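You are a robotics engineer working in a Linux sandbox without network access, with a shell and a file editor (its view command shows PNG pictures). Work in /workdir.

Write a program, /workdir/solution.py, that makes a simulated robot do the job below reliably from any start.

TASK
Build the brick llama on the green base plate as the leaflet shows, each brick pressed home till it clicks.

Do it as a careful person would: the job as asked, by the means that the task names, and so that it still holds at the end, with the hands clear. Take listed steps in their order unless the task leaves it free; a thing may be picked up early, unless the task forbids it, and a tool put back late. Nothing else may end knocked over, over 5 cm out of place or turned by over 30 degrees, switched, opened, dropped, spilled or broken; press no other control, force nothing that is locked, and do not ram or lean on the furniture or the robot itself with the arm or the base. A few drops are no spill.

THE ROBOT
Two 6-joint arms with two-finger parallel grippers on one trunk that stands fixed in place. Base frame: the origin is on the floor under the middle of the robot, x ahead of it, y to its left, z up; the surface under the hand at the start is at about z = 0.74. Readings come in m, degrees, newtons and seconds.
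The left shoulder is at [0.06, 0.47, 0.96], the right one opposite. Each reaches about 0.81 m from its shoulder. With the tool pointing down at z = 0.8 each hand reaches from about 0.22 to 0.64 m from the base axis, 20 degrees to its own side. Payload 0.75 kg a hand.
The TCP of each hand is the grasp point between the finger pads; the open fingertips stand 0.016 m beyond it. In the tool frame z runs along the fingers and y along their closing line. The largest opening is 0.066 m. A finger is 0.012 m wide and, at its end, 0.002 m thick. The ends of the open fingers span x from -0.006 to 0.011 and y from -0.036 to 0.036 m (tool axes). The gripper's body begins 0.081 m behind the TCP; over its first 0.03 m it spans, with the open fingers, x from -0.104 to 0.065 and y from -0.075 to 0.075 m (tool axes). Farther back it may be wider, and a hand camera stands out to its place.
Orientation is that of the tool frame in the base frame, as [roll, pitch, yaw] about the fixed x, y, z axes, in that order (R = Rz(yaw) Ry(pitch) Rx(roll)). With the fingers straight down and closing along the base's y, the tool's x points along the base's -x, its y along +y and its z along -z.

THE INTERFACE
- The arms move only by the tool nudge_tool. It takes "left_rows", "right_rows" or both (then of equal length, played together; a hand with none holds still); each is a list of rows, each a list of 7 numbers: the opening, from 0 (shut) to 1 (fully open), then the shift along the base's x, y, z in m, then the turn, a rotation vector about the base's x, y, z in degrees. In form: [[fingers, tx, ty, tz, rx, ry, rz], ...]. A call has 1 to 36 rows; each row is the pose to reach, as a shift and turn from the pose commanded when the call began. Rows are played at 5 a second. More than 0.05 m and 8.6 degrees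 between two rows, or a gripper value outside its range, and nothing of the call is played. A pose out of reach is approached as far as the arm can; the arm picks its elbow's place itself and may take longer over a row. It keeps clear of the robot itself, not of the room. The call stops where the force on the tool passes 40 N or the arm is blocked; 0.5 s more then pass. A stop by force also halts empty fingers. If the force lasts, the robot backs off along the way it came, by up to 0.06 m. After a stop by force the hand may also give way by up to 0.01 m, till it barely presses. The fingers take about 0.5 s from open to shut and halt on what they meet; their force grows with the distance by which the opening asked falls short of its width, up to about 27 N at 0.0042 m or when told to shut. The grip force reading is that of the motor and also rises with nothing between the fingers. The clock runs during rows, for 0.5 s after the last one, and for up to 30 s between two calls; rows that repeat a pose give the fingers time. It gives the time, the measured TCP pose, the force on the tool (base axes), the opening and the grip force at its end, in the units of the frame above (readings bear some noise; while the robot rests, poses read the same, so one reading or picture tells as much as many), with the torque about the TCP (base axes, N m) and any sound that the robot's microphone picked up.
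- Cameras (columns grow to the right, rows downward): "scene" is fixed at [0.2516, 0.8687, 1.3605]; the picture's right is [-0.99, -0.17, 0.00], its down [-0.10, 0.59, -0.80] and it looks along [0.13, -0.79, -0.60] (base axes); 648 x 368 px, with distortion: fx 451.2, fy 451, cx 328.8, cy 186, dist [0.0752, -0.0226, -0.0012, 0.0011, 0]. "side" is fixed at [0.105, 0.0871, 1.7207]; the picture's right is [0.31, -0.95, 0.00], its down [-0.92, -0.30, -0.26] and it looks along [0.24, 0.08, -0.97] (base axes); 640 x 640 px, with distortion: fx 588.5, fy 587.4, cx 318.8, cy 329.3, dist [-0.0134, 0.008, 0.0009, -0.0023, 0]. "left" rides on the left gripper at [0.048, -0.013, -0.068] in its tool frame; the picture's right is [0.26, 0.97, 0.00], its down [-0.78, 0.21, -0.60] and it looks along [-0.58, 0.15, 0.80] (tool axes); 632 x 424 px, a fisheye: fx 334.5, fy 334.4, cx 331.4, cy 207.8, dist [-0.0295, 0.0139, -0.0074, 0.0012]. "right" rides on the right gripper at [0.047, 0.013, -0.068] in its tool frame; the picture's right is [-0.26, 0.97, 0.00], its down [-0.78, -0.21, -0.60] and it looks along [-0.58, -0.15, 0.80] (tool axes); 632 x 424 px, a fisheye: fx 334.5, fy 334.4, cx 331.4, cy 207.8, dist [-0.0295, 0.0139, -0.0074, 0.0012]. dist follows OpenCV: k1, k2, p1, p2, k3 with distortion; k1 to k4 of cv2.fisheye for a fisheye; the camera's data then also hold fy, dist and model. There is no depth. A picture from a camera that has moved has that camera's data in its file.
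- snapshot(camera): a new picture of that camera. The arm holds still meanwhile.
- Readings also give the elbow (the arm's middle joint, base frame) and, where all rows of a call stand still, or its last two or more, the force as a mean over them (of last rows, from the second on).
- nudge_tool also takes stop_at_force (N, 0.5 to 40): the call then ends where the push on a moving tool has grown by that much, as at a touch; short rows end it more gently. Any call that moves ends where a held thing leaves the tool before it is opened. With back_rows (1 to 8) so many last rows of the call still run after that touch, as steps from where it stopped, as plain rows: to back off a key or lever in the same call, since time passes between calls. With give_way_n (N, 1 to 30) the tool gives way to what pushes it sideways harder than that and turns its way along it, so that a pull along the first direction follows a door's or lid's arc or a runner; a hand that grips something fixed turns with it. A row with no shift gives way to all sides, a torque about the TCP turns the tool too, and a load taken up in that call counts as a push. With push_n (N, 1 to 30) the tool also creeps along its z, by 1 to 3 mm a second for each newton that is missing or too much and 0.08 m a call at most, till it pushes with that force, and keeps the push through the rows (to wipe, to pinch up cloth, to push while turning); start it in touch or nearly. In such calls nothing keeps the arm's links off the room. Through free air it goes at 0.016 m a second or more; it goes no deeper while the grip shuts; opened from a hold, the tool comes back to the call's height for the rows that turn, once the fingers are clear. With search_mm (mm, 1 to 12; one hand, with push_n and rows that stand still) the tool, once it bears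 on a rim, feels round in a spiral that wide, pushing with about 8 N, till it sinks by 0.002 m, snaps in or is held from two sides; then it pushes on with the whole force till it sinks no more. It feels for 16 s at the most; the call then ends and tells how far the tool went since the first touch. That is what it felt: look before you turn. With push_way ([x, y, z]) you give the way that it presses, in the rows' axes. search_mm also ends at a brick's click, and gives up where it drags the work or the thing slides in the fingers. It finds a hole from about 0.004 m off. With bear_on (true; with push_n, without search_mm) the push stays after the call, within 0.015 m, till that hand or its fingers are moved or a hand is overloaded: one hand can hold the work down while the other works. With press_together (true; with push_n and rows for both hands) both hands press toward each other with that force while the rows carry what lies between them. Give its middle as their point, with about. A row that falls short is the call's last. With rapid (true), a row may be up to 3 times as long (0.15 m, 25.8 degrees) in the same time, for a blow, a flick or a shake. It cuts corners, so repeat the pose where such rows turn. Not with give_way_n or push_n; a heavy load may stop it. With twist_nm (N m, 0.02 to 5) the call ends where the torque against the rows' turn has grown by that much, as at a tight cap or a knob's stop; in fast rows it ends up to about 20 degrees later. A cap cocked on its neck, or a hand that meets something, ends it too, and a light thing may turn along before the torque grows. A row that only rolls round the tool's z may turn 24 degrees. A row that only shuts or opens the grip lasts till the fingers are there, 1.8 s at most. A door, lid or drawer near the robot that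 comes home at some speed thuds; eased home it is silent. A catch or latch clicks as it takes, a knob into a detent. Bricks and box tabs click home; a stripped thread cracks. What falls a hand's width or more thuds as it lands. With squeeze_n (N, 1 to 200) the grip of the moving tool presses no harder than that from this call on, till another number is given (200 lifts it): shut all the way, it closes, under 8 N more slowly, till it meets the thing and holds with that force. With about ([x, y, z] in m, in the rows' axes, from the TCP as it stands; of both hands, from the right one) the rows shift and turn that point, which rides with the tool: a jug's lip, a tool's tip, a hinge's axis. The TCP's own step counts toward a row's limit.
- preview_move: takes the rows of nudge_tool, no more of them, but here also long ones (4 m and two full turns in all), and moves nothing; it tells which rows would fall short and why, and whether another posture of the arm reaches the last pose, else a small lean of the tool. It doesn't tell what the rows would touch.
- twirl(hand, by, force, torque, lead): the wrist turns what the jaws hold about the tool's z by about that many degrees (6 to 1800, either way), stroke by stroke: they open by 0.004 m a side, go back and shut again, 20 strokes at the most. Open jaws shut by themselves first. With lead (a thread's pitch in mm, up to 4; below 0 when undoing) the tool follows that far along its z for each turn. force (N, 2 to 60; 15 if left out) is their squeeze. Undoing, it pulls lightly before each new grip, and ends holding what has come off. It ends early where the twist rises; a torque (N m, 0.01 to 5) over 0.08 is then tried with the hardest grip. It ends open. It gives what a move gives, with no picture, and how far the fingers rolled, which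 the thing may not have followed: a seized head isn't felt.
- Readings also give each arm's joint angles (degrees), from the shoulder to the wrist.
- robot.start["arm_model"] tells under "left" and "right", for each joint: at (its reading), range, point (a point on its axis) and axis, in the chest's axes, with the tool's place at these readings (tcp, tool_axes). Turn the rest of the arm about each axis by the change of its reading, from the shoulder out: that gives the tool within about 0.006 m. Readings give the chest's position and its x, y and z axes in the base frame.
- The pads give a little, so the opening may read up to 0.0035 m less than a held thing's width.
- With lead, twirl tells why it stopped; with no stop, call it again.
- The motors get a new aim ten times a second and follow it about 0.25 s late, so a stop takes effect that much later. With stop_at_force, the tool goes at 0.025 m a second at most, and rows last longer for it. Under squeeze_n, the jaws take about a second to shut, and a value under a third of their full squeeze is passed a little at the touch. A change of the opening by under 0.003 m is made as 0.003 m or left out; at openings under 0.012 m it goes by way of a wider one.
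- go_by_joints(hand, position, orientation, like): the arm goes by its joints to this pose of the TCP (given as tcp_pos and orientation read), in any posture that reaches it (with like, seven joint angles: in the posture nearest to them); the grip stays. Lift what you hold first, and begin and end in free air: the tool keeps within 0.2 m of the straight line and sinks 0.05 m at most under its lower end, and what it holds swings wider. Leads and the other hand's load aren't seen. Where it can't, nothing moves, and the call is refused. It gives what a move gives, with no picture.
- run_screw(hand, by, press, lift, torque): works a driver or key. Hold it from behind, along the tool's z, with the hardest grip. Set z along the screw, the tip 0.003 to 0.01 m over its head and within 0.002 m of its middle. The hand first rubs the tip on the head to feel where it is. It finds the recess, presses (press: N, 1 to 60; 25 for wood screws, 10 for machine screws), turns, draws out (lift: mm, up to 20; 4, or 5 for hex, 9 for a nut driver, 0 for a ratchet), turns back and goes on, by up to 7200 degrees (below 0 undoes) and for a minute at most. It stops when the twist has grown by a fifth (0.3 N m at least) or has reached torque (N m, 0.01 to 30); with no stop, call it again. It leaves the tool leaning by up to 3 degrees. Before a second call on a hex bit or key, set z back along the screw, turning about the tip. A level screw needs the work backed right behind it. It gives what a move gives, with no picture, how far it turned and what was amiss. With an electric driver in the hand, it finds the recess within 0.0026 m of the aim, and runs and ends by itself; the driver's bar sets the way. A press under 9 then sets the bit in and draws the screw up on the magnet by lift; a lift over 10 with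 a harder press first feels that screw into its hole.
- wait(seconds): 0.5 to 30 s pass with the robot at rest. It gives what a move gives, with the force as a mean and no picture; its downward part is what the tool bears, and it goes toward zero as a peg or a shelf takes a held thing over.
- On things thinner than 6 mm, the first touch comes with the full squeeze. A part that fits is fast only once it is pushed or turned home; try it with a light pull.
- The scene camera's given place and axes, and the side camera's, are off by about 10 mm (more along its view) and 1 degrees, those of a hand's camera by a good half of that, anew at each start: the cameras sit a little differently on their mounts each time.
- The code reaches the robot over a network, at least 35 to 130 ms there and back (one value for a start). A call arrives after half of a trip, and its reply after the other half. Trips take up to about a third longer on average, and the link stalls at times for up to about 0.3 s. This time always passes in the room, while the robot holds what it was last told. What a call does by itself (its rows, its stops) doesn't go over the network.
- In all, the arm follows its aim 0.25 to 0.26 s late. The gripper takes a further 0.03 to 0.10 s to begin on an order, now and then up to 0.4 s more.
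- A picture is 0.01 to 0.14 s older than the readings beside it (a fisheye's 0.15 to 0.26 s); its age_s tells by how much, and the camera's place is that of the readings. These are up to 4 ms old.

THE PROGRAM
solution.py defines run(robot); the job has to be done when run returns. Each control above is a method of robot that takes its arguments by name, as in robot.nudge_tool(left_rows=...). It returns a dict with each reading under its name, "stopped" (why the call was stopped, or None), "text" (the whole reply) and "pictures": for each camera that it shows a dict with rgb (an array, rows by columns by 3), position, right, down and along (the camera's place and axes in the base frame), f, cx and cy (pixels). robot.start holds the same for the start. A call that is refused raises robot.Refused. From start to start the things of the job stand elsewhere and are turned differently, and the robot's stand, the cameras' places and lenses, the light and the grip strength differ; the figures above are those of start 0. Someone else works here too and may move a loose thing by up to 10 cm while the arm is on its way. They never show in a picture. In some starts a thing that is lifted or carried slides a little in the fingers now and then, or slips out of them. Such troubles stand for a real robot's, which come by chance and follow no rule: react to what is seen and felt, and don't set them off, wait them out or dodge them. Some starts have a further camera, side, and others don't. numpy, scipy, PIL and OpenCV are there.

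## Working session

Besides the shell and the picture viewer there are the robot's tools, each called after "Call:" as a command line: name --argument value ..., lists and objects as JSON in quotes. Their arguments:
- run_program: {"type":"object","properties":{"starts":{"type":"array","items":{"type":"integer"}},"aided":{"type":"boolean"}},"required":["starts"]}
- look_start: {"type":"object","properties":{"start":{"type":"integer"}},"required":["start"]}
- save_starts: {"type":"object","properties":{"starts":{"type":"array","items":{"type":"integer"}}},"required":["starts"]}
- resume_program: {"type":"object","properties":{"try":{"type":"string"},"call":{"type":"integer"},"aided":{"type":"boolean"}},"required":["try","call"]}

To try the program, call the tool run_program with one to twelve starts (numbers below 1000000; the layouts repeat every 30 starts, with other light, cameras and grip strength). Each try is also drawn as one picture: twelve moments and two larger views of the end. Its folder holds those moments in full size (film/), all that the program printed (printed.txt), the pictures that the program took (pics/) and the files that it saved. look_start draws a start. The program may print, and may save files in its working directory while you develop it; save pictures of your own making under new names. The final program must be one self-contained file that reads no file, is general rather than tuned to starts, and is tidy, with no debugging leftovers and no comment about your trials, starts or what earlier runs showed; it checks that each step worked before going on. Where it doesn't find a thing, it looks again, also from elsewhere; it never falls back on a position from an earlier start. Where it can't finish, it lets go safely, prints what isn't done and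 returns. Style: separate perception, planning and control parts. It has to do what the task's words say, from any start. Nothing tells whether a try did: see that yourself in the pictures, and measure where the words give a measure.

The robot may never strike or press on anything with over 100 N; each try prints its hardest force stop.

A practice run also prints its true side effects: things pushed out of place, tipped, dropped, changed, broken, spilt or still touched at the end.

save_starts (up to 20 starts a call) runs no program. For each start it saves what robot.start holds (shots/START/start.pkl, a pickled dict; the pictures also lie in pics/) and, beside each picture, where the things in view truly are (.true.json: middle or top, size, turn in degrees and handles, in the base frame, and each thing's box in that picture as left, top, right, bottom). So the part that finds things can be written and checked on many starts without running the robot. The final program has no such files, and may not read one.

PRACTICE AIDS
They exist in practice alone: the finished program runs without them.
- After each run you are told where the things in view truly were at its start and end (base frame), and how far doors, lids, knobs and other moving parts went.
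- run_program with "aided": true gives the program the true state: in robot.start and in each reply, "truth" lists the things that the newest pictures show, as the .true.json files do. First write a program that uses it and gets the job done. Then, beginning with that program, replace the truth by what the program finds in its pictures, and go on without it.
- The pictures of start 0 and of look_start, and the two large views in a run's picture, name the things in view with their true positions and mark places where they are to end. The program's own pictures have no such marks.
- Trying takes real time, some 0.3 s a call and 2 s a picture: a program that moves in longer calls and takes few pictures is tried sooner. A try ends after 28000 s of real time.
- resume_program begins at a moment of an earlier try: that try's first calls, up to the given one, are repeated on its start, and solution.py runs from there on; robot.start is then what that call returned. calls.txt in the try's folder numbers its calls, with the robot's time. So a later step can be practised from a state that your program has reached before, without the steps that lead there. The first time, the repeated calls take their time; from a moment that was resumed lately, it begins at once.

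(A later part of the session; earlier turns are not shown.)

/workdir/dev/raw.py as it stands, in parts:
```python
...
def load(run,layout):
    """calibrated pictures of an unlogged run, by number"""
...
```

View /workdir/runs/054_start166/film.png

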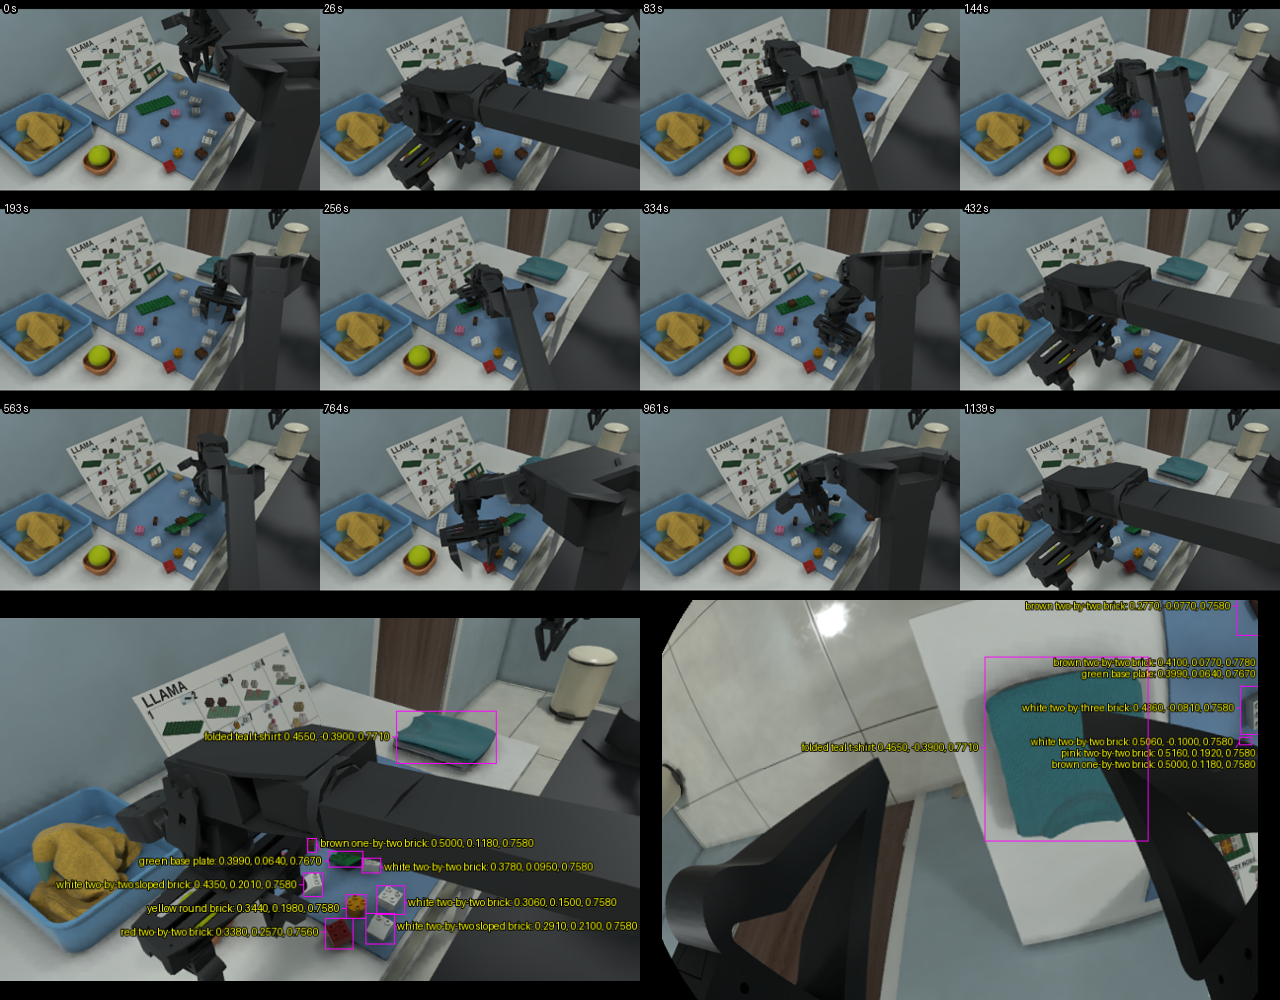

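```bash
cd /workdir && cp solution.py dev/final_054.py && ls runs/054_start166 runs/054_start166/pics | head -150; cut -c1-170 runs/054_start166/calls.txt | head -150
```

```text
runs/054_start166:
calls.txt
film
film.png
pics
printed.txt
solution.py

runs/054_start166/pics:
000_left.json
000_left.png
000_right.json
000_right.png
000_scene.json
000_scene.png
000_side.json
000_side.png
005_right.json
005_right.png
009_right.json
009_right.png
013_right.json
013_right.png
017_right.json
017_right.png
023_left.json
023_left.png
027_left.json
027_left.png
031_left.json
031_left.png
035_left.json
035_left.png
039_left.json
039_left.png
043_left.json
043_left.png
046_left.json
046_left.png
052_left.json
052_left.png
059_left.json
059_left.png
065_left.json
065_left.png
071_left.json
071_left.png
077_left.json
077_left.png
083_left.json
083_left.png
090_left.json
090_left.png
093_left.json
093_left.png
095_left.json
095_left.png
097_left.json
097_left.png
104_left.json
104_left.png
111_left.json
111_left.png
118_left.json
118_left.png
123_left.json
123_left.png
129_left.json
129_left.png
134_left.json
134_left.png
140_left.json
140_left.png
144_left.json
144_left.png
147_left.json
147_left.png
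149_left.json
149_left.png
151_left.json
151_left.png
155_right.json
155_right.png
157_right.json
157_right.png
161_left.json
161_left.png
163_left.json
163_left.png
166_left.json
166_left.png
168_left.json
168_left.png
173_left.json
173_left.png
175_left.json
175_left.png
178_left.json
178_left.png
180_left.json
180_left.png
182_left.json
182_left.png
185_left.json
185_left.png
187_left.json
187_left.png
189_left.json
189_left.png
193_right.json
193_right.png
196_left.json
196_left.png
201_left.json
201_left.png
203_left.json
203_left.png
205_left.json
205_left.png
208_left.json
208_left.png
210_left.json
210_left.png
212_left.json
212_left.png
215_left.json
215_left.png
217_left.json
217_left.png
220_right.json
220_right.png
224_left.json
224_left.png
228_left.json
228_left.png
230_left.json
230_left.png
232_left.json
232_left.png
235_left.json
235_left.png
238_right.json
238_right.png
240_right.json
240_right.png
243_left.json
243_left.png
246_left.json
246_left.png
248_left.json
1 4.2 s nudge_tool
2 7.1 s nudge_tool
3 9.9 s nudge_tool
4 10.0 s snapshot
5 13.1 s nudge_tool
6 15.9 s nudge_tool
7 15.9 s snapshot
8 19.7 s nudge_tool
9 22.4 s nudge_tool
10 22.5 s snapshot
11 25.7 s nudge_tool
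12 28.2 s nudge_tool
13 28.3 s snapshot
14 63.4 s nudge_tool
15 68.2 s nudge_tool
16 70.7 s nudge_tool
17 70.8 s snapshot
18 74.2 s nudge_tool
19 76.9 s nudge_tool
20 76.9 s snapshot
21 80.1 s nudge_tool
22 82.8 s nudge_tool
23 82.9 s snapshot
24 86.9 s nudge_tool
25 89.5 s nudge_tool
26 89.5 s snapshot
27 92.7 s nudge_tool
28 95.2 s nudge_tool
29 95.3 s snapshot
30 98.6 s nudge_tool
31 101.4 s nudge_tool
32 101.5 s snapshot
33 135.4 s nudge_tool
34 135.4 s snapshot
35 140.2 s nudge_tool
36 142.0 s nudge_tool
37 143.9 s nudge_tool
38 149.7 s nudge_tool
39 149.7 s snapshot
40 153.1 s nudge_tool
41 154.4 s nudge_tool
42 156.4 s nudge_tool
43 164.1 s nudge_tool
44 164.2 s snapshot
45 168.7 s nudge_tool
46 170.4 s nudge_tool
47 172.4 s nudge_tool
48 177.8 s nudge_tool
49 177.8 s snapshot
50 181.6 s nudge_tool
51 182.9 s nudge_tool
52 184.9 s nudge_tool
53 193.1 s nudge_tool
54 193.2 s snapshot
55 198.0 s nudge_tool
56 199.7 s nudge_tool
57 201.7 s nudge_tool
58 208.9 s nudge_tool
59 208.9 s snapshot
60 214.5 s nudge_tool
61 216.2 s nudge_tool
62 218.2 s nudge_tool
63 223.6 s nudge_tool
64 223.6 s snapshot
65 231.3 s nudge_tool
66 233.1 s nudge_tool
67 235.2 s nudge_tool
68 243.1 s nudge_tool
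69 244.1 s nudge_tool
70 244.1 s snapshot
71 246.8 s nudge_tool
72 249.4 s nudge_tool
73 249.4 s snapshot
74 252.4 s nudge_tool
75 252.4 s snapshot
76 254.5 s nudge_tool
77 254.6 s snapshot
78 255.9 s nudge_tool
79 257.3 s nudge_tool
80 258.4 s nudge_tool
81 260.4 s nudge_tool
82 266.9 s nudge_tool
83 266.9 s snapshot
84 272.2 s nudge_tool
85 274.9 s nudge_tool
86 276.7 s nudge_tool
87 278.6 s nudge_tool
88 281.6 s nudge_tool
89 281.6 s snapshot
90 285.1 s nudge_tool
91 287.2 s nudge_tool
92 289.2 s nudge_tool
93 315.7 s nudge_tool
94 315.7 s snapshot
95 320.0 s nudge_tool
96 321.8 s nudge_tool
97 323.7 s nudge_tool
98 327.5 s nudge_tool
99 327.5 s snapshot
100 331.4 s nudge_tool
101 333.6 s nudge_tool
102 335.5 s nudge_tool
103 339.9 s nudge_tool
104 339.9 s snapshot
105 343.2 s nudge_tool
106 344.9 s nudge_tool
107 347.1 s nudge_tool
108 351.1 s nudge_tool
109 351.1 s snapshot
110 354.2 s nudge_tool
111 356.0 s nudge_tool
112 357.1 s nudge_tool
113 359.1 s nudge_tool
114 359.1 s snapshot
115 362.7 s nudge_tool
116 365.3 s nudge_tool
117 368.7 s nudge_tool
118 368.7 s snapshot
119 377.8 s nudge_tool
120 377.9 s snapshot
121 388.2 s nudge_tool
122 388.2 s snapshot
123 397.0 s nudge_tool
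124 397.1 s snapshot
125 406.7 s nudge_tool
126 411.3 s nudge_tool
127 411.3 s snapshot
128 420.8 s nudge_tool
129 420.8 s snapshot
130 431.8 s nudge_tool
131 435.7 s nudge_tool
132 435.8 s snapshot
133 444.7 s nudge_tool
134 444.8 s snapshot
135 457.0 s nudge_tool
136 457.1 s snapshot
137 470.8 s nudge_tool
138 470.9 s snapshot
139 476.8 s nudge_tool
140 479.6 s nudge_tool
141 483.9 s nudge_tool
142 484.0 s snapshot
143 501.2 s nudge_tool
144 501.2 s snapshot
145 520.2 s nudge_tool
146 520.2 s snapshot
147 534.4 s nudge_tool
148 534.4 s snapshot
149 546.2 s nudge_tool
150 546.2 s snapshot
```

```bash
cd /workdir && python3 - <<'E'
import cv2, numpy as np
names=['111','118','123','129','134','140','144','147','149','151','161','163']
ims=[]
for n in names:
    im=cv2.imread(f'runs/054_start166/pics/{n}_left.png')
    cv2.putText(im,n,(5,25),0,0.9,(0,255,255),2)
    ims.append(im)
cv2.imwrite('v/a.png',np.vstack([np.hstack(ims[i:i+3]) for i in range(0,12,3)]))
E
```

```text
(no output)
```

View /workdir/v/a.png

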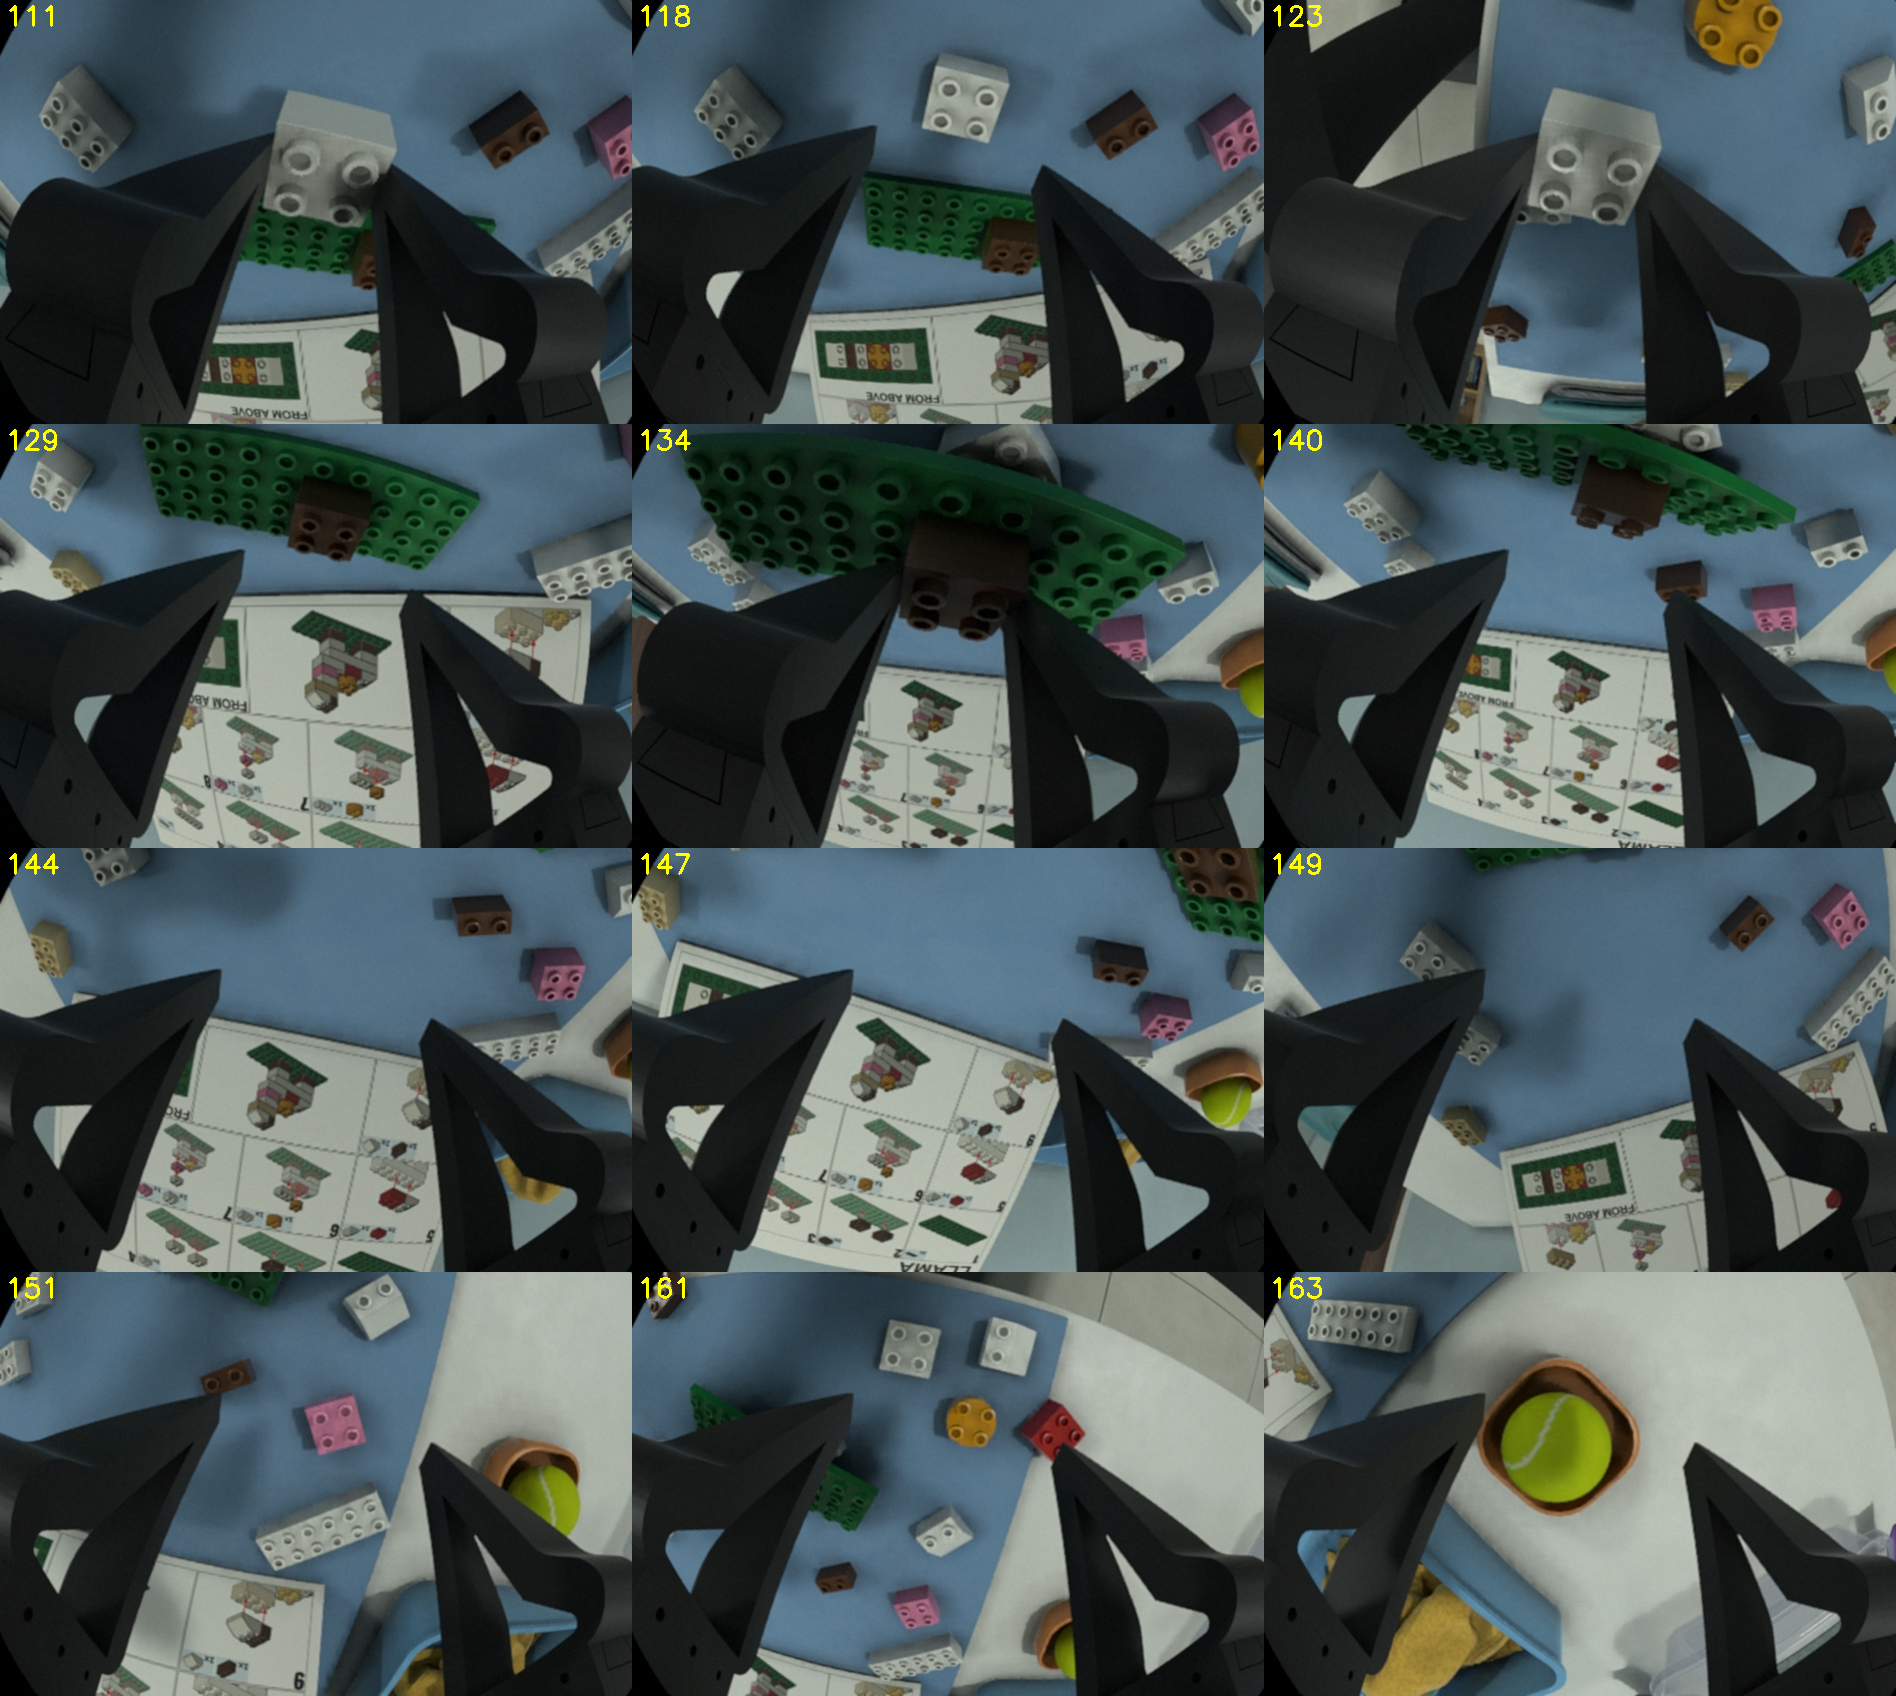

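```bash
cd /workdir && cat src/i_build.py
```

```text
# Spots on the table from which each hand's camera surveys it, with the heading of the hand in degrees.
SURVEY = {"right": [(0.36, -0.14, -30), (0.52, -0.14, -30), (0.44, -0.10, 30), (0.32, -0.02, 0)],
          "left": [(0.32, 0.08, 0), (0.37, 0.12, -30), (0.52, 0.18, -30), (0.48, 0.20, 30), (0.32, 0.30, 0),
                   (0.36, 0.38, 30)]}
PARKING = {"left": pose((0.30, 0.47, 1.0), tool_axes(0, 0)), "right": pose((0.30, -0.47, 1.0), tool_axes(0, 0))}
MOST_MOVES = 120
SWEEPS_IN_VAIN = 6


@dataclass(eq=False)
class Load:
    """The brick between the fingers: its kind, its pose in the tool frame, its grasp, and all that rides with it."""

    kind: Kind
    place: np.ndarray
    grasp: Grasp
    parts: list

    @property
    def width(self):
        return self.grasp.width

    def hides(self, picture, tool):
        """A picture from that tool pose with the brick counted as in the way."""
        return picture.behind([hull_planes(apply(tool @ self.place, self.kind.shape.box))])

    def points(self):
        """Points on the outside of the load, in the tool frame."""
        return np.concatenate([apply(self.place @ place, box_skin(shape.box[[0, -1]].T, 17 * MM))
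                               for shape, place in self.parts])


class Builder:
    """Carries out the planner's moves, checking each by sight and feel."""

    def __init__(self, robot):
        self.ear = Ear()
        self.arms = {side: Arm(robot, side, self.ear) for side in SURVEY}
        self.scene = Scene()
        self.planner = Planner(self.scene, {side: arm.kinematics for side, arm in self.arms.items()})
        self.arm = None
        self.load = None
        self.trouble_spot = None
        self.surveyed = False
        self.sweeps = 0
        self.unfound = []

    # ----- Getting about -----

    def travel(self, goal):
        """Takes the working hand, with its load, to a tool pose by a clear way."""
        arm, load = self.arm, self.load
        room = Room(self.scene, model=load is None or len(load.parts) == 1)
        gap = load.width if load else max(arm.gap, arm.opening)
        arm.follow(room.route(arm.kinematics, arm.tool, goal, gap, load and load.points()))

    def park(self, side):
        self.arm = self.arms[side]
        if norm((self.arm.tool - PARKING[side])[:3, 3]) > 0.03:
            self.travel(PARKING[side])

    def use(self, side):
        """Makes one arm the working one, with the other out of its way."""
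        if self.arm is not self.arms[side]:
            self.park("left" if side == "right" else "right")
            self.arm = self.arms[side]

    # ----- Looking -----

    def viewpoint(self, side, spot, heading):
        """A clear pose within reach from which the camera looks down on a spot, or None."""
        arm, room = self.arms[side], Room(self.scene)
        past_load = 0.55 * np.sign(arm.nominal[1, 3]) * bool(self.load)
        turns, leans = np.array([0, -25, 25, -50, 50]) * DEG, np.arange(-15, 31, 5) * DEG
        for distance, turn, lean in grid([0.22, 0.29], turns, leans):
            sight = arm.nominal[:3, 3] + arm.nominal[:3, :3] @ unit(np.array([past_load, -0.28, 1])) * distance
            axes = tool_axes(heading + turn, lean)
            tool = pose(spot - axes @ sight, axes)
            if arm.kinematics.reaches(tool, 15 * MM) and room.clearance(arm.kinematics, tool, FULL_GAP) > 25 * MM:
                return tool
        return None

    def look(self):
        """A picture of the working hand's camera, with the held brick counted as in the way."""
        picture = self.arm.look()
        return self.load.hides(picture, self.arm.tool) if self.load else picture

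    def look_at(self, spot, heading):
        """A picture of a spot from above, by the working hand if it can get there; None if no hand can."""
        for side in sorted(self.arms, key=lambda side: side != self.arm.side)[:1 if self.load else 2]:
            tool = self.viewpoint(side, spot, heading)
            if tool is not None:
                self.use(side)
                self.arm.opening = 0 if self.load else FULL_GAP
                self.travel(tool)
                return self.look()
        return None

    def survey_with(self, side):
        """Takes one hand's survey pictures, finds its camera's mount from the fingers in them, and calibrates it."""
        self.use(side)
        arm, taken = self.arm, []
        for number, (x, y, heading) in enumerate(SURVEY[side]):
            tool = self.viewpoint(side, np.array([x, y, BOARD_Z]), heading * DEG)
            if tool is not None:
                arm.opening = FULL_GAP * (0.8 if number % 2 else 1)
                self.travel(raised(tool, 8 * MM))
                arm.land(tool, 8 * MM * UP)
                taken.append((arm.snapshot(), arm.angles, arm.gap))
        arm.eye.mount = fit_mount([(data, gap) for data, _, gap in taken], arm.nominal)
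        shots = [Shot(arm.eye, angles, arm.picture(data, angles, gap)) for data, angles, gap in taken]
        for shot in shots:
            shot.things = find_things(shot.picture, KINDS + [PLATE], shot.picture.eye[:3, 3] + [0.07, 0, 0], 0.22)
        calibrate(shots)
        return shots

    def survey(self):
        """Calibrates both arms and their cameras, and maps the table."""
        scene = self.scene
        scene.heights[:] = BOARD_Z + 0.04
        shots = [shot for side in SURVEY for shot in self.survey_with(side)]
        calibrate(shots)
        for arm in self.arms.values():
            arm.kinematics.limits += arm.eye.offsets[:, None]
        scene.map_table([shot.picture for shot in shots])
        plates = [(t, shot) for shot in shots for t in shot.things if t.kind == PLATE and scene.plausible(t)]
        plates.sort(key=lambda entry: -entry[0].evidence)
        if plates:
            scene.locate_plate([shot.picture for _, shot in plates[:3]], [plates[0][0].place])
        for shot in shots:
            picture = scene.masked(shot.picture)
            bricks = [fitted(picture, thing.kind, thing.place) for thing in shot.things if thing.kind != PLATE]
            scene.learn(picture, [refined(picture, brick) for brick in bricks])
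        self.surveyed = True

    def sweep(self, done):
        """Looks the table over, from the spot of the last trouble outward and each time from elsewhere, till done."""
        scene, self.sweeps = self.scene, self.sweeps + 1
        spots = list(grid([0.32, 0.49], [-0.15, 0.02, 0.19, 0.36], [BOARD_Z]))
        if self.trouble_spot is not None:
            first = np.r_[self.trouble_spot[:2], BOARD_Z]
            spots = [first, first] + sorted(spots, key=lambda spot: norm(spot - first))
        for number, spot in enumerate(spots):
            picture = self.look_at(spot, (0, 40, -40)[(number + self.sweeps - 1) % 3] * DEG)
            if picture is not None:
                if scene.plate is None or not scene.plate_seen:
                    scene.search_plate(picture)
                scene.look_over(picture, spot, 0.17, scene.missing())
            if done():
                return

    def search(self):
        """Looks for the plate and for bricks that are not known, unless that has just been in vain."""
        scene = self.scene
        next_known = any(thing.kind == scene.to_do[0].kind for thing in scene.loose)
        if not scene.plate_seen or not next_known or set(scene.missing()) - set(self.unfound):
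            self.sweep(lambda: scene.plate_seen and not scene.missing())
            self.unfound = scene.missing()
        if not scene.plate_seen:
            raise Mishap("the plate is not to be seen")

    def find_plate(self, picture):
        """Finds the plate about where it was, or gives it up as moved."""
        if not self.scene.locate_plate([picture], [self.scene.plate]):
            self.scene.plate_seen = False
            self.scene.search_plate(picture)
            raise Mishap("the plate is not where it was")

    # ----- Taking and laying down -----

    def seize(self, place, grasp, room):
        """Brings the open fingers along their length round a brick at that place, and shuts them."""
        arm, tool = self.arm, place @ grasp.approach
        arm.opening = room.opening(arm.kinematics, [tool, backed(tool, 15 * MM)], grasp.span) or grasp.span + 7 * MM
        for _ in range(3):
            arm.land(tool, -12 * MM * tool[:3, 2])
            error = difference(tool, arm.tool)[:3]
            if error[2] < -5 * MM or norm(error) < 2.5 * MM:
                break
        if norm(error) > 5 * MM:
            raise Mishap("the fingers do not get round the brick")
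        arm.grip(0, rows=5)

    def confirm(self, move):
        """Looks for the brick of a move under the hand and gives its place; None if it is not where it was.

        If it could not be made out from here before, and has since been seen again from elsewhere, that counts.
        """
        scene, brick, shape = self.scene, move.brick, move.brick.kind.shape
        picture = self.arm.look()
        seen = scene.look_over(picture, brick.middle, 0.06 + shape.half[0], [] if brick.upright else [brick.kind])
        for thing in seen:
            place = shape.turned_like(thing.place, move.place)
            if thing.kind == brick.kind and near(move.place, place, 8 * MM, 10 * DEG):
                return place
        if self.planner.wariness(move.side, move.approach) and not any(map(brick.overlaps, seen)):
            return move.place
        self.planner.failures.append((move.side, move.approach))
        scene.loose = [t for t in scene.loose if t is not brick] + [t for t in seen if t not in scene.loose]
        scene.look_over(picture, brick.middle, 0.16)
        return None

    def pick(self, move):
        """Takes hold of the loose brick; tells whether it was still where the move takes it to be."""
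        arm, scene, kind = self.arm, self.scene, move.brick.kind
        arm.opening = min(move.grasp.span + 20 * MM, FULL_GAP)
        self.travel(hovering(move.approach))
        place = self.confirm(move)
        if place is None:
            return False
        scene.loose = [thing for thing in scene.loose if not thing.overlaps(Thing(kind, place))]
        self.seize(place, move.grasp, Room(scene))
        self.load = Load(kind, move.grasp.held(arm.tool, place), move.grasp, [(kind.shape, np.eye(4))])
        self.check_grip()
        if not (move.step and near(move.place, move.goal, ON_SEAT, 10 * DEG)):
            arm.straight(raised(arm.tool, PLACE_HOVER))
        return True

    def holds(self):
        """Whether the gap between the fingers is that of the load."""
        return self.load.width - 5 * MM < self.arm.gap < self.load.grasp.span + 3 * MM

    def check_grip(self):
        if not self.holds():
            raise Mishap(f"the {self.load.kind} is not in the fingers")

    def see_load(self):
        """Takes a picture, finds the held brick in it, and gives the picture with that brick in the way."""
        arm, load = self.arm, self.load
        self.check_grip()
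        picture = arm.look()
        fit = fit_held(picture, load.kind, arm.tool, arm.tool @ load.place)
        if fit.quality() > 0.25:
            load.place = inv(arm.tool) @ fit.place
        return load.hides(picture, arm.tool)

    def holding(self, place):
        """The tool pose that puts the held brick at that place."""
        return place @ inv(self.load.place)

    def loosen(self, room):
        """Opens the fingers as far as there is room for them."""
        arm, width = self.arm, self.load.width
        arm.grip(room.opening(arm.kinematics, [arm.tool], width) or width + 7 * MM)

    def release(self, room):
        """Lets go and lifts the hand; a finger that lies under the brick is first drawn out."""
        self.loosen(room)
        self.load = None
        if abs(self.arm.tool[2, 1]) > 0.5:
            self.arm.straight(backed(self.arm.tool, 30 * MM))
        self.arm.straight(raised(self.arm.tool, PLACE_HOVER))

    def put_down(self, goal):
        """Lays the held brick on the board; where it has slipped too far to come level, it is let go askew."""
        arm, scene, load = self.arm, self.scene, self.load
        self.travel(raised(self.holding(goal), PLACE_HOVER))
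        scene.look_over(self.see_load(), goal[:3, 3], 0.08)
        if any(thing.gap_to(apply(goal, load.kind.shape.filling)).min() < 12 * MM for thing in scene.loose):
            raise Mishap("something lies where the brick was to go")
        tool = self.holding(goal)
        if not self.planner.can_place(arm.side, Room(scene), tool, load.width):
            tool = goal @ load.grasp.tool
        lowest = apply(tool @ load.place, load.kind.shape.solid)[:, 2].min()
        arm.land(raised(tool, BOARD_Z + 0.5 * MM - lowest), 10 * MM * UP, touching=True)
        self.release(Room(scene))
        self.trouble_spot = goal[:3, 3]
        evidence = 60 if tilt_of(goal) < 1 * DEG else 0
        scene.loose.append(Thing(load.kind, load.kind.shape.settled(goal), evidence=evidence, view=0.6))

    def lay_aside(self):
        """Lays the held brick on the nearest free spot."""
        arm, load = self.arm, self.load
        shape, place = load.kind.shape, arm.tool @ load.place
        rest = np.eye(4) if tilt_of(place) < 35 * DEG else shape.resting(place[:3, :3])
        for goal in self.planner.free_goals(arm.side, load.grasp, shape, rest, arm.tool[:3, 3], Room(self.scene)):
            return self.put_down(goal)
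        raise Mishap("there is no free spot for the brick")

    def lower_load(self):
        """Lowers the load where it is, as far as there is room, and lets it go."""
        arm, scene, load = self.arm, self.scene, self.load
        room, tool, points = Room(scene, model=len(load.parts) == 1), arm.tool, load.points()
        while room.clearance(arm.kinematics, tool, arm.gap, points) > 1 * MM:
            tool = raised(tool, -1 * MM)
        with suppress(Mishap):
            arm.straight(tool)
        if len(load.parts) > 1:
            scene.plate = arm.tool @ load.place @ load.parts[0][1]
        self.release(room)

    def carry_plate(self, move):
        """Carries the plate by a brick that is fast on it, and finds it again where it was set down."""
        arm, scene, step = self.arm, self.scene, move.step
        arm.opening = min(move.grasp.span + 20 * MM, FULL_GAP)
        self.travel(hovering(move.approach))
        self.find_plate(arm.look())
        others = [other for other in scene.built if other is not step]
        self.seize(scene.plate @ step.place, move.grasp, Room(scene, built=others))
        parts = [(shape, inv(step.place) @ place) for shape, place in model_parts(scene.built)]
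        self.load = Load(step.kind, move.grasp.held(arm.tool, scene.plate @ step.place), move.grasp, parts)
        scene.plate_seen = False
        self.check_grip()
        arm.straight(raised(arm.tool, PLACE_HOVER))
        self.travel(raised(self.holding(move.goal), PLACE_HOVER))
        self.see_load()
        arm.land(self.holding(move.goal), 10 * MM * UP, touching=True)
        scene.plate = move.goal @ inv(step.place)
        self.make_fast(step)
        self.release(Room(scene, built=others))
        self.find_plate(arm.look())

    # ----- Building -----

    def view_seat(self, seat):
        """Holds the brick over its seat, but so far aside that the camera sees the llama, and finds the llama."""
        arm, load, scene = self.arm, self.load, self.scene
        room, outline = Room(scene), model_outline(scene.built)
        hover = self.holding(raised(seat, PLACE_HOVER))

        def sight(tool):
            seen = load.hides(arm.foresee(tool), tool).visible(outline, scene.plate)
            return (seen.kinds == EDGE).sum() + 0.2 * len(seen.points) - norm((tool - hover)[:3, 3]) / MM

        shifts = grid([0, -0.025, -0.05], [0, -0.035, 0.035], [0]) @ rot((0, 0, yaw_of(hover))).T
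        tools = [tool for tool in (shifted(hover, shift) for shift in shifts) if arm.kinematics.reaches(tool, 2 * MM)
                 and room.clearance(arm.kinematics, tool, load.width, load.points()) > 10 * MM]
        self.travel(max(tools, key=sight, default=hover))
        self.find_plate(self.see_load())

    def misalignment(self, step):
        """Looks at the held brick and the llama; gives how far the brick is beside its seat, and how far above it."""
        picture = self.see_load()
        if not self.scene.track_plate(picture):
            self.find_plate(picture)
        feet = step.kind.shape.studs * [1, 1, 0]
        errors = apply(inv(self.scene.plate @ step.place) @ self.arm.tool @ self.load.place, feet) - feet
        return norm(errors[:, :2]).max(), errors[:, 2].mean()

    def all_fast(self, step):
        """Whether the step's brick and all before it have clicked, and none has popped open since."""
        return self.ear.fast >= len({*self.scene.built, step})

    def press_home(self, step, patience):
        """Presses the held brick down, harder while it is on the studs but silent; tells whether it has sunk.

        A brick that stays up is given so many presses if it sits true, else one; and one more if it has begun to sink.
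        """
        arm, plate = self.arm, self.scene.plate
        point = apply(plate @ step.place, (step.held_at * PITCH, 0, 0))
        for presses, force in enumerate(np.arange(8 + 2.6 * step.studs, 36, 5), 1):
            slant = step.slant * DEG * (1.5 if self.ear.fast < len(self.scene.built) else 1)
            arm.press(force * plate[:3, :3] @ rot((0, slant, 0)) @ -UP, point)
            aside, height = self.misalignment(step)
            allowed = (patience if aside < 0.45 * MM else 1) + (height < 3 * MM)
            if (self.all_fast(step) if height < 2 * MM else presses >= allowed) or arm.force[2] > 29:
                break
        arm.relax()
        return (height < 1.5 * MM and aside < 2 * MM) or self.all_fast(step)

    def make_fast(self, step, patience=4):
        """Presses till all joints have clicked and stay shut when the fingers open; tells whether the brick is on.

        A brick that lies flush after the hardest presses is home, also where its click has not been heard.
        """
        for _ in range(3):
            if (step not in self.scene.built or not self.all_fast(step)) and not self.press_home(step, patience):
                return False
            self.loosen(Room(self.scene, built=[other for other in self.scene.built if other is not step]))
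            if self.all_fast(step):
                return True
            self.arm.grip(0, rows=5)
        self.ear.fast += self.ear.clicks == 0
        return True

    def seated(self, step, height):
        """The tool pose that holds the brick that high over its seat."""
        kinematics, tool = self.arm.kinematics, self.holding(self.scene.plate @ step.place)
        if (Room(self.scene).clearance(kinematics, tool, self.load.width + 4 * MM) < 0.3 * MM
                or not all(kinematics.reaches(raised(tool, h), 2 * MM) for h in (0, PLACE_HOVER))):
            raise Mishap(f"the {step.kind} cannot be brought to its seat as it is held")
        return raised(tool, height)

    def feel_for_studs(self, step, patience):
        """Sets the held brick on its studs, some times over till it sits true; tells whether it has gone home."""
        arm, scene = self.arm, self.scene
        beside = [other for other in scene.built if other.layer == step.layer and abs(other.middle - step.middle) < 2.6]
        away = sum(np.sign(step.middle - other.middle) for other in beside) * 1.5 * MM * scene.plate[:3, 0]
        arm.straight(shifted(self.seated(step, 30 * MM), 2 * away))
        arm.land(shifted(self.seated(step, 9 * MM), 1.5 * away), 9 * MM * UP + away)
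        self.misalignment(step)
        bias = np.zeros(3)
        for _ in range(5):
            goal = self.seated(step, 2.5 * MM)
            arm.land(shifted(goal, -bias), 9 * MM * UP + away, touching=True)
            bias += 0.4 * (arm.tool - goal)[:3, 3] * [1, 1, 0]
            aside, height = self.misalignment(step)
            if height > STUD_HEIGHT + 0.7 * MM:
                bias += 0.5 * MM * UP
            if (aside < 1 * MM or height < 2.5 * MM) and self.make_fast(step, patience):
                return True
        return False

    def comes_off(self):
        """Lifts the held brick off the studs and tells whether it came alone; a plate that comes along is put back."""
        arm, scene, low = self.arm, self.scene, self.arm.tool
        arm.straight(raised(low, 15 * MM))
        picture = self.see_load()
        stays = fit_model(picture, scene.built, scene.plate)
        follows = fit_model(picture, scene.built, arm.tool @ inv(low) @ scene.plate)
        if follows.evidence() > max(stays.evidence(), 0) + 20:
            arm.land(low, 10 * MM * UP, touching=True)
            return False
        arm.straight(raised(low, PLACE_HOVER))
        return True

    def set_on(self, step):
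        """Brings the held brick to its studs, unless it is on them, and presses it home, harder with each round."""
        scene = self.scene
        for patience in (2, 3, 4):
            if near(self.arm.tool @ self.load.place, scene.plate @ step.place, 2 * ON_SEAT, 20 * DEG):
                aside, height = self.misalignment(step)
                if (aside < 1.5 * MM or height < 2.5 * MM) and self.make_fast(step, patience):
                    return
                if not self.comes_off():
                    continue
            self.view_seat(scene.plate @ step.place)
            if self.feel_for_studs(step, patience):
                return
        if not self.comes_off():
            self.release(Room(scene))
        raise Mishap(f"the {step.kind} does not click")

    def attach(self, step):
        """Adds the held brick to the llama."""
        scene, ear = self.scene, self.ear
        self.trouble_spot = (scene.plate @ step.place)[:3, 3]
        ear.clicks, ear.fast = 0, min(ear.fast, len(scene.built))
        try:
            self.set_on(step)
        except Mishap:
            if not self.all_fast(step):
                raise
        room = Room(scene)
        scene.built.append(step)
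        self.release(room)

    def carry_out(self, move):
        self.use(move.side)
        self.trouble_spot = move.place[:3, 3]
        if move.brick is None:
            self.carry_plate(move)
        elif self.pick(move):
            if move.step:
                self.attach(move.step)
            else:
                self.put_down(move.goal)

    def recover(self):
        """Gets the working hand free and empty after a mishap."""
        arm, scene = self.arm, self.scene
        if self.load and not self.holds():
            self.trouble_spot, self.load = arm.tool[:3, 3], None
        if self.load is None:
            arm.grip(max(arm.opening, arm.gap + 6 * MM))
        if Room(scene).clearance(arm.kinematics, arm.tool, arm.gap, self.load and self.load.points()) < 25 * MM:
            arm.straight(raised(arm.tool, PLACE_HOVER))
        arm.find_aim()
        if self.load and len(self.load.parts) > 1:
            self.lower_load()
        elif self.load:
            if not scene.plate_seen:
                self.sweep(lambda: scene.plate_seen)
            self.lay_aside()

    def inspect(self):
        """Looks at the finished llama from two sides, and takes steps back whose bricks are not on it."""
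        scene = self.scene
        pictures = [self.look_at(raised(scene.plate, 0.07)[:3, 3], heading * DEG) for heading in (-40, 40)]
        absent = [set(scene.absent(picture)) for picture in pictures if picture is not None]
        while absent and all(scene.built[-1] in steps for steps in absent):
            print(f"The {scene.built.pop().kind} is not on the llama.")
            self.ear.fast = len(scene.built)

    def build(self):
        """Makes move after move till the llama stands, or till looking again has long been in vain."""
        troubled, move, patience = False, None, SWEEPS_IN_VAIN
        for _ in range(MOST_MOVES):
            try:
                if troubled:
                    self.recover()
                troubled, move = False, None
                if not self.surveyed:
                    self.survey()
                if not self.scene.to_do:
                    self.inspect()
                if not self.scene.to_do:
                    return
                self.search()
                move = self.planner.next_move()
                if move is None:
                    self.sweep(lambda: False)
                else:
                    self.carry_out(move)
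                    patience = self.sweeps + SWEEPS_IN_VAIN
            except Mishap as mishap:
                print(f"Mishap: {mishap}.")
                if move and not troubled:
                    self.planner.failures.append((move.side, move.approach))
                troubled = True
            if self.sweeps >= patience:
                return

    def withdraw(self):
        """Lays down what may still be held and takes both hands away from the work."""
        for way_to_let_go in (self.recover, self.lower_load):
            with suppress(Mishap):
                if self.load:
                    way_to_let_go()
        for side in 2 * sorted(self.arms, key=lambda side: side != self.arm.side):
            with suppress(Mishap):
                self.park(side)


def run(robot):
    builder = Builder(robot)
    builder.build()
    builder.withdraw()
    left = builder.scene.to_do
    print("Not built: " + ", ".join(str(step.kind) for step in left) if left else "The llama is built.")
```

```bash
cd /workdir && python3 - <<'E'
import cv2, numpy as np, json
names=['023','027','046','052','059','065','071','077','083','090','097','104']
ims=[]
for n in names+['111','118','123','129','134','140']:
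    d=json.load(open(f'runs/054_start166/pics/{n}_left.json'))
    p=np.array(d['position']); a=np.array(d['along']); 
    print(n, p.round(3), (p+a*(0.75-p[2])/a[2]).round(3))
for n in names:
    im=cv2.imread(f'runs/054_start166/pics/{n}_left.png')
    cv2.putText(im,n,(5,25),0,0.9,(0,255,255),2)
    ims.append(im)
cv2.imwrite('v/a.png',np.vstack([np.hstack(ims[i:i+3]) for i in range(0,12,3)]))
E
```

```text
023 [0.299 0.06  0.964] [0.381 0.096 0.75 ]
027 [0.344 0.112 0.965] [0.43  0.102 0.75 ]
046 [0.418 0.089 0.897] [0.533 0.109 0.75 ]
052 [0.532 0.083 0.877] [0.469 0.149 0.75 ]
059 [0.409 0.066 0.894] [ 0.534 -0.015  0.75 ]
065 [0.552 0.228 0.873] [0.47 0.15 0.75]
071 [0.271 0.086 0.899] [ 0.322 -0.016  0.75 ]
077 [0.3   0.154 0.879] [0.279 0.246 0.75 ]
083 [0.292 0.129 0.904] [0.334 0.149 0.75 ]
090 [0.55  0.102 0.899] [0.513 0.093 0.75 ]
097 [0.581 0.049 0.86 ] [0.551 0.044 0.75 ]
104 [0.348 0.016 0.893] [ 0.459 -0.078  0.75 ]
111 [0.413 0.054 0.872] [0.533 0.02  0.75 ]
118 [0.405 0.058 0.891] [0.544 0.019 0.75 ]
123 [0.29  0.199 0.873] [0.32  0.083 0.75 ]
129 [0.464 0.073 0.866] [0.73  0.004 0.75 ]
134 [0.307 0.086 0.854] [0.545 0.06  0.75 ]
140 [0.312 0.079 0.872] [0.628 0.038 0.75 ]
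```

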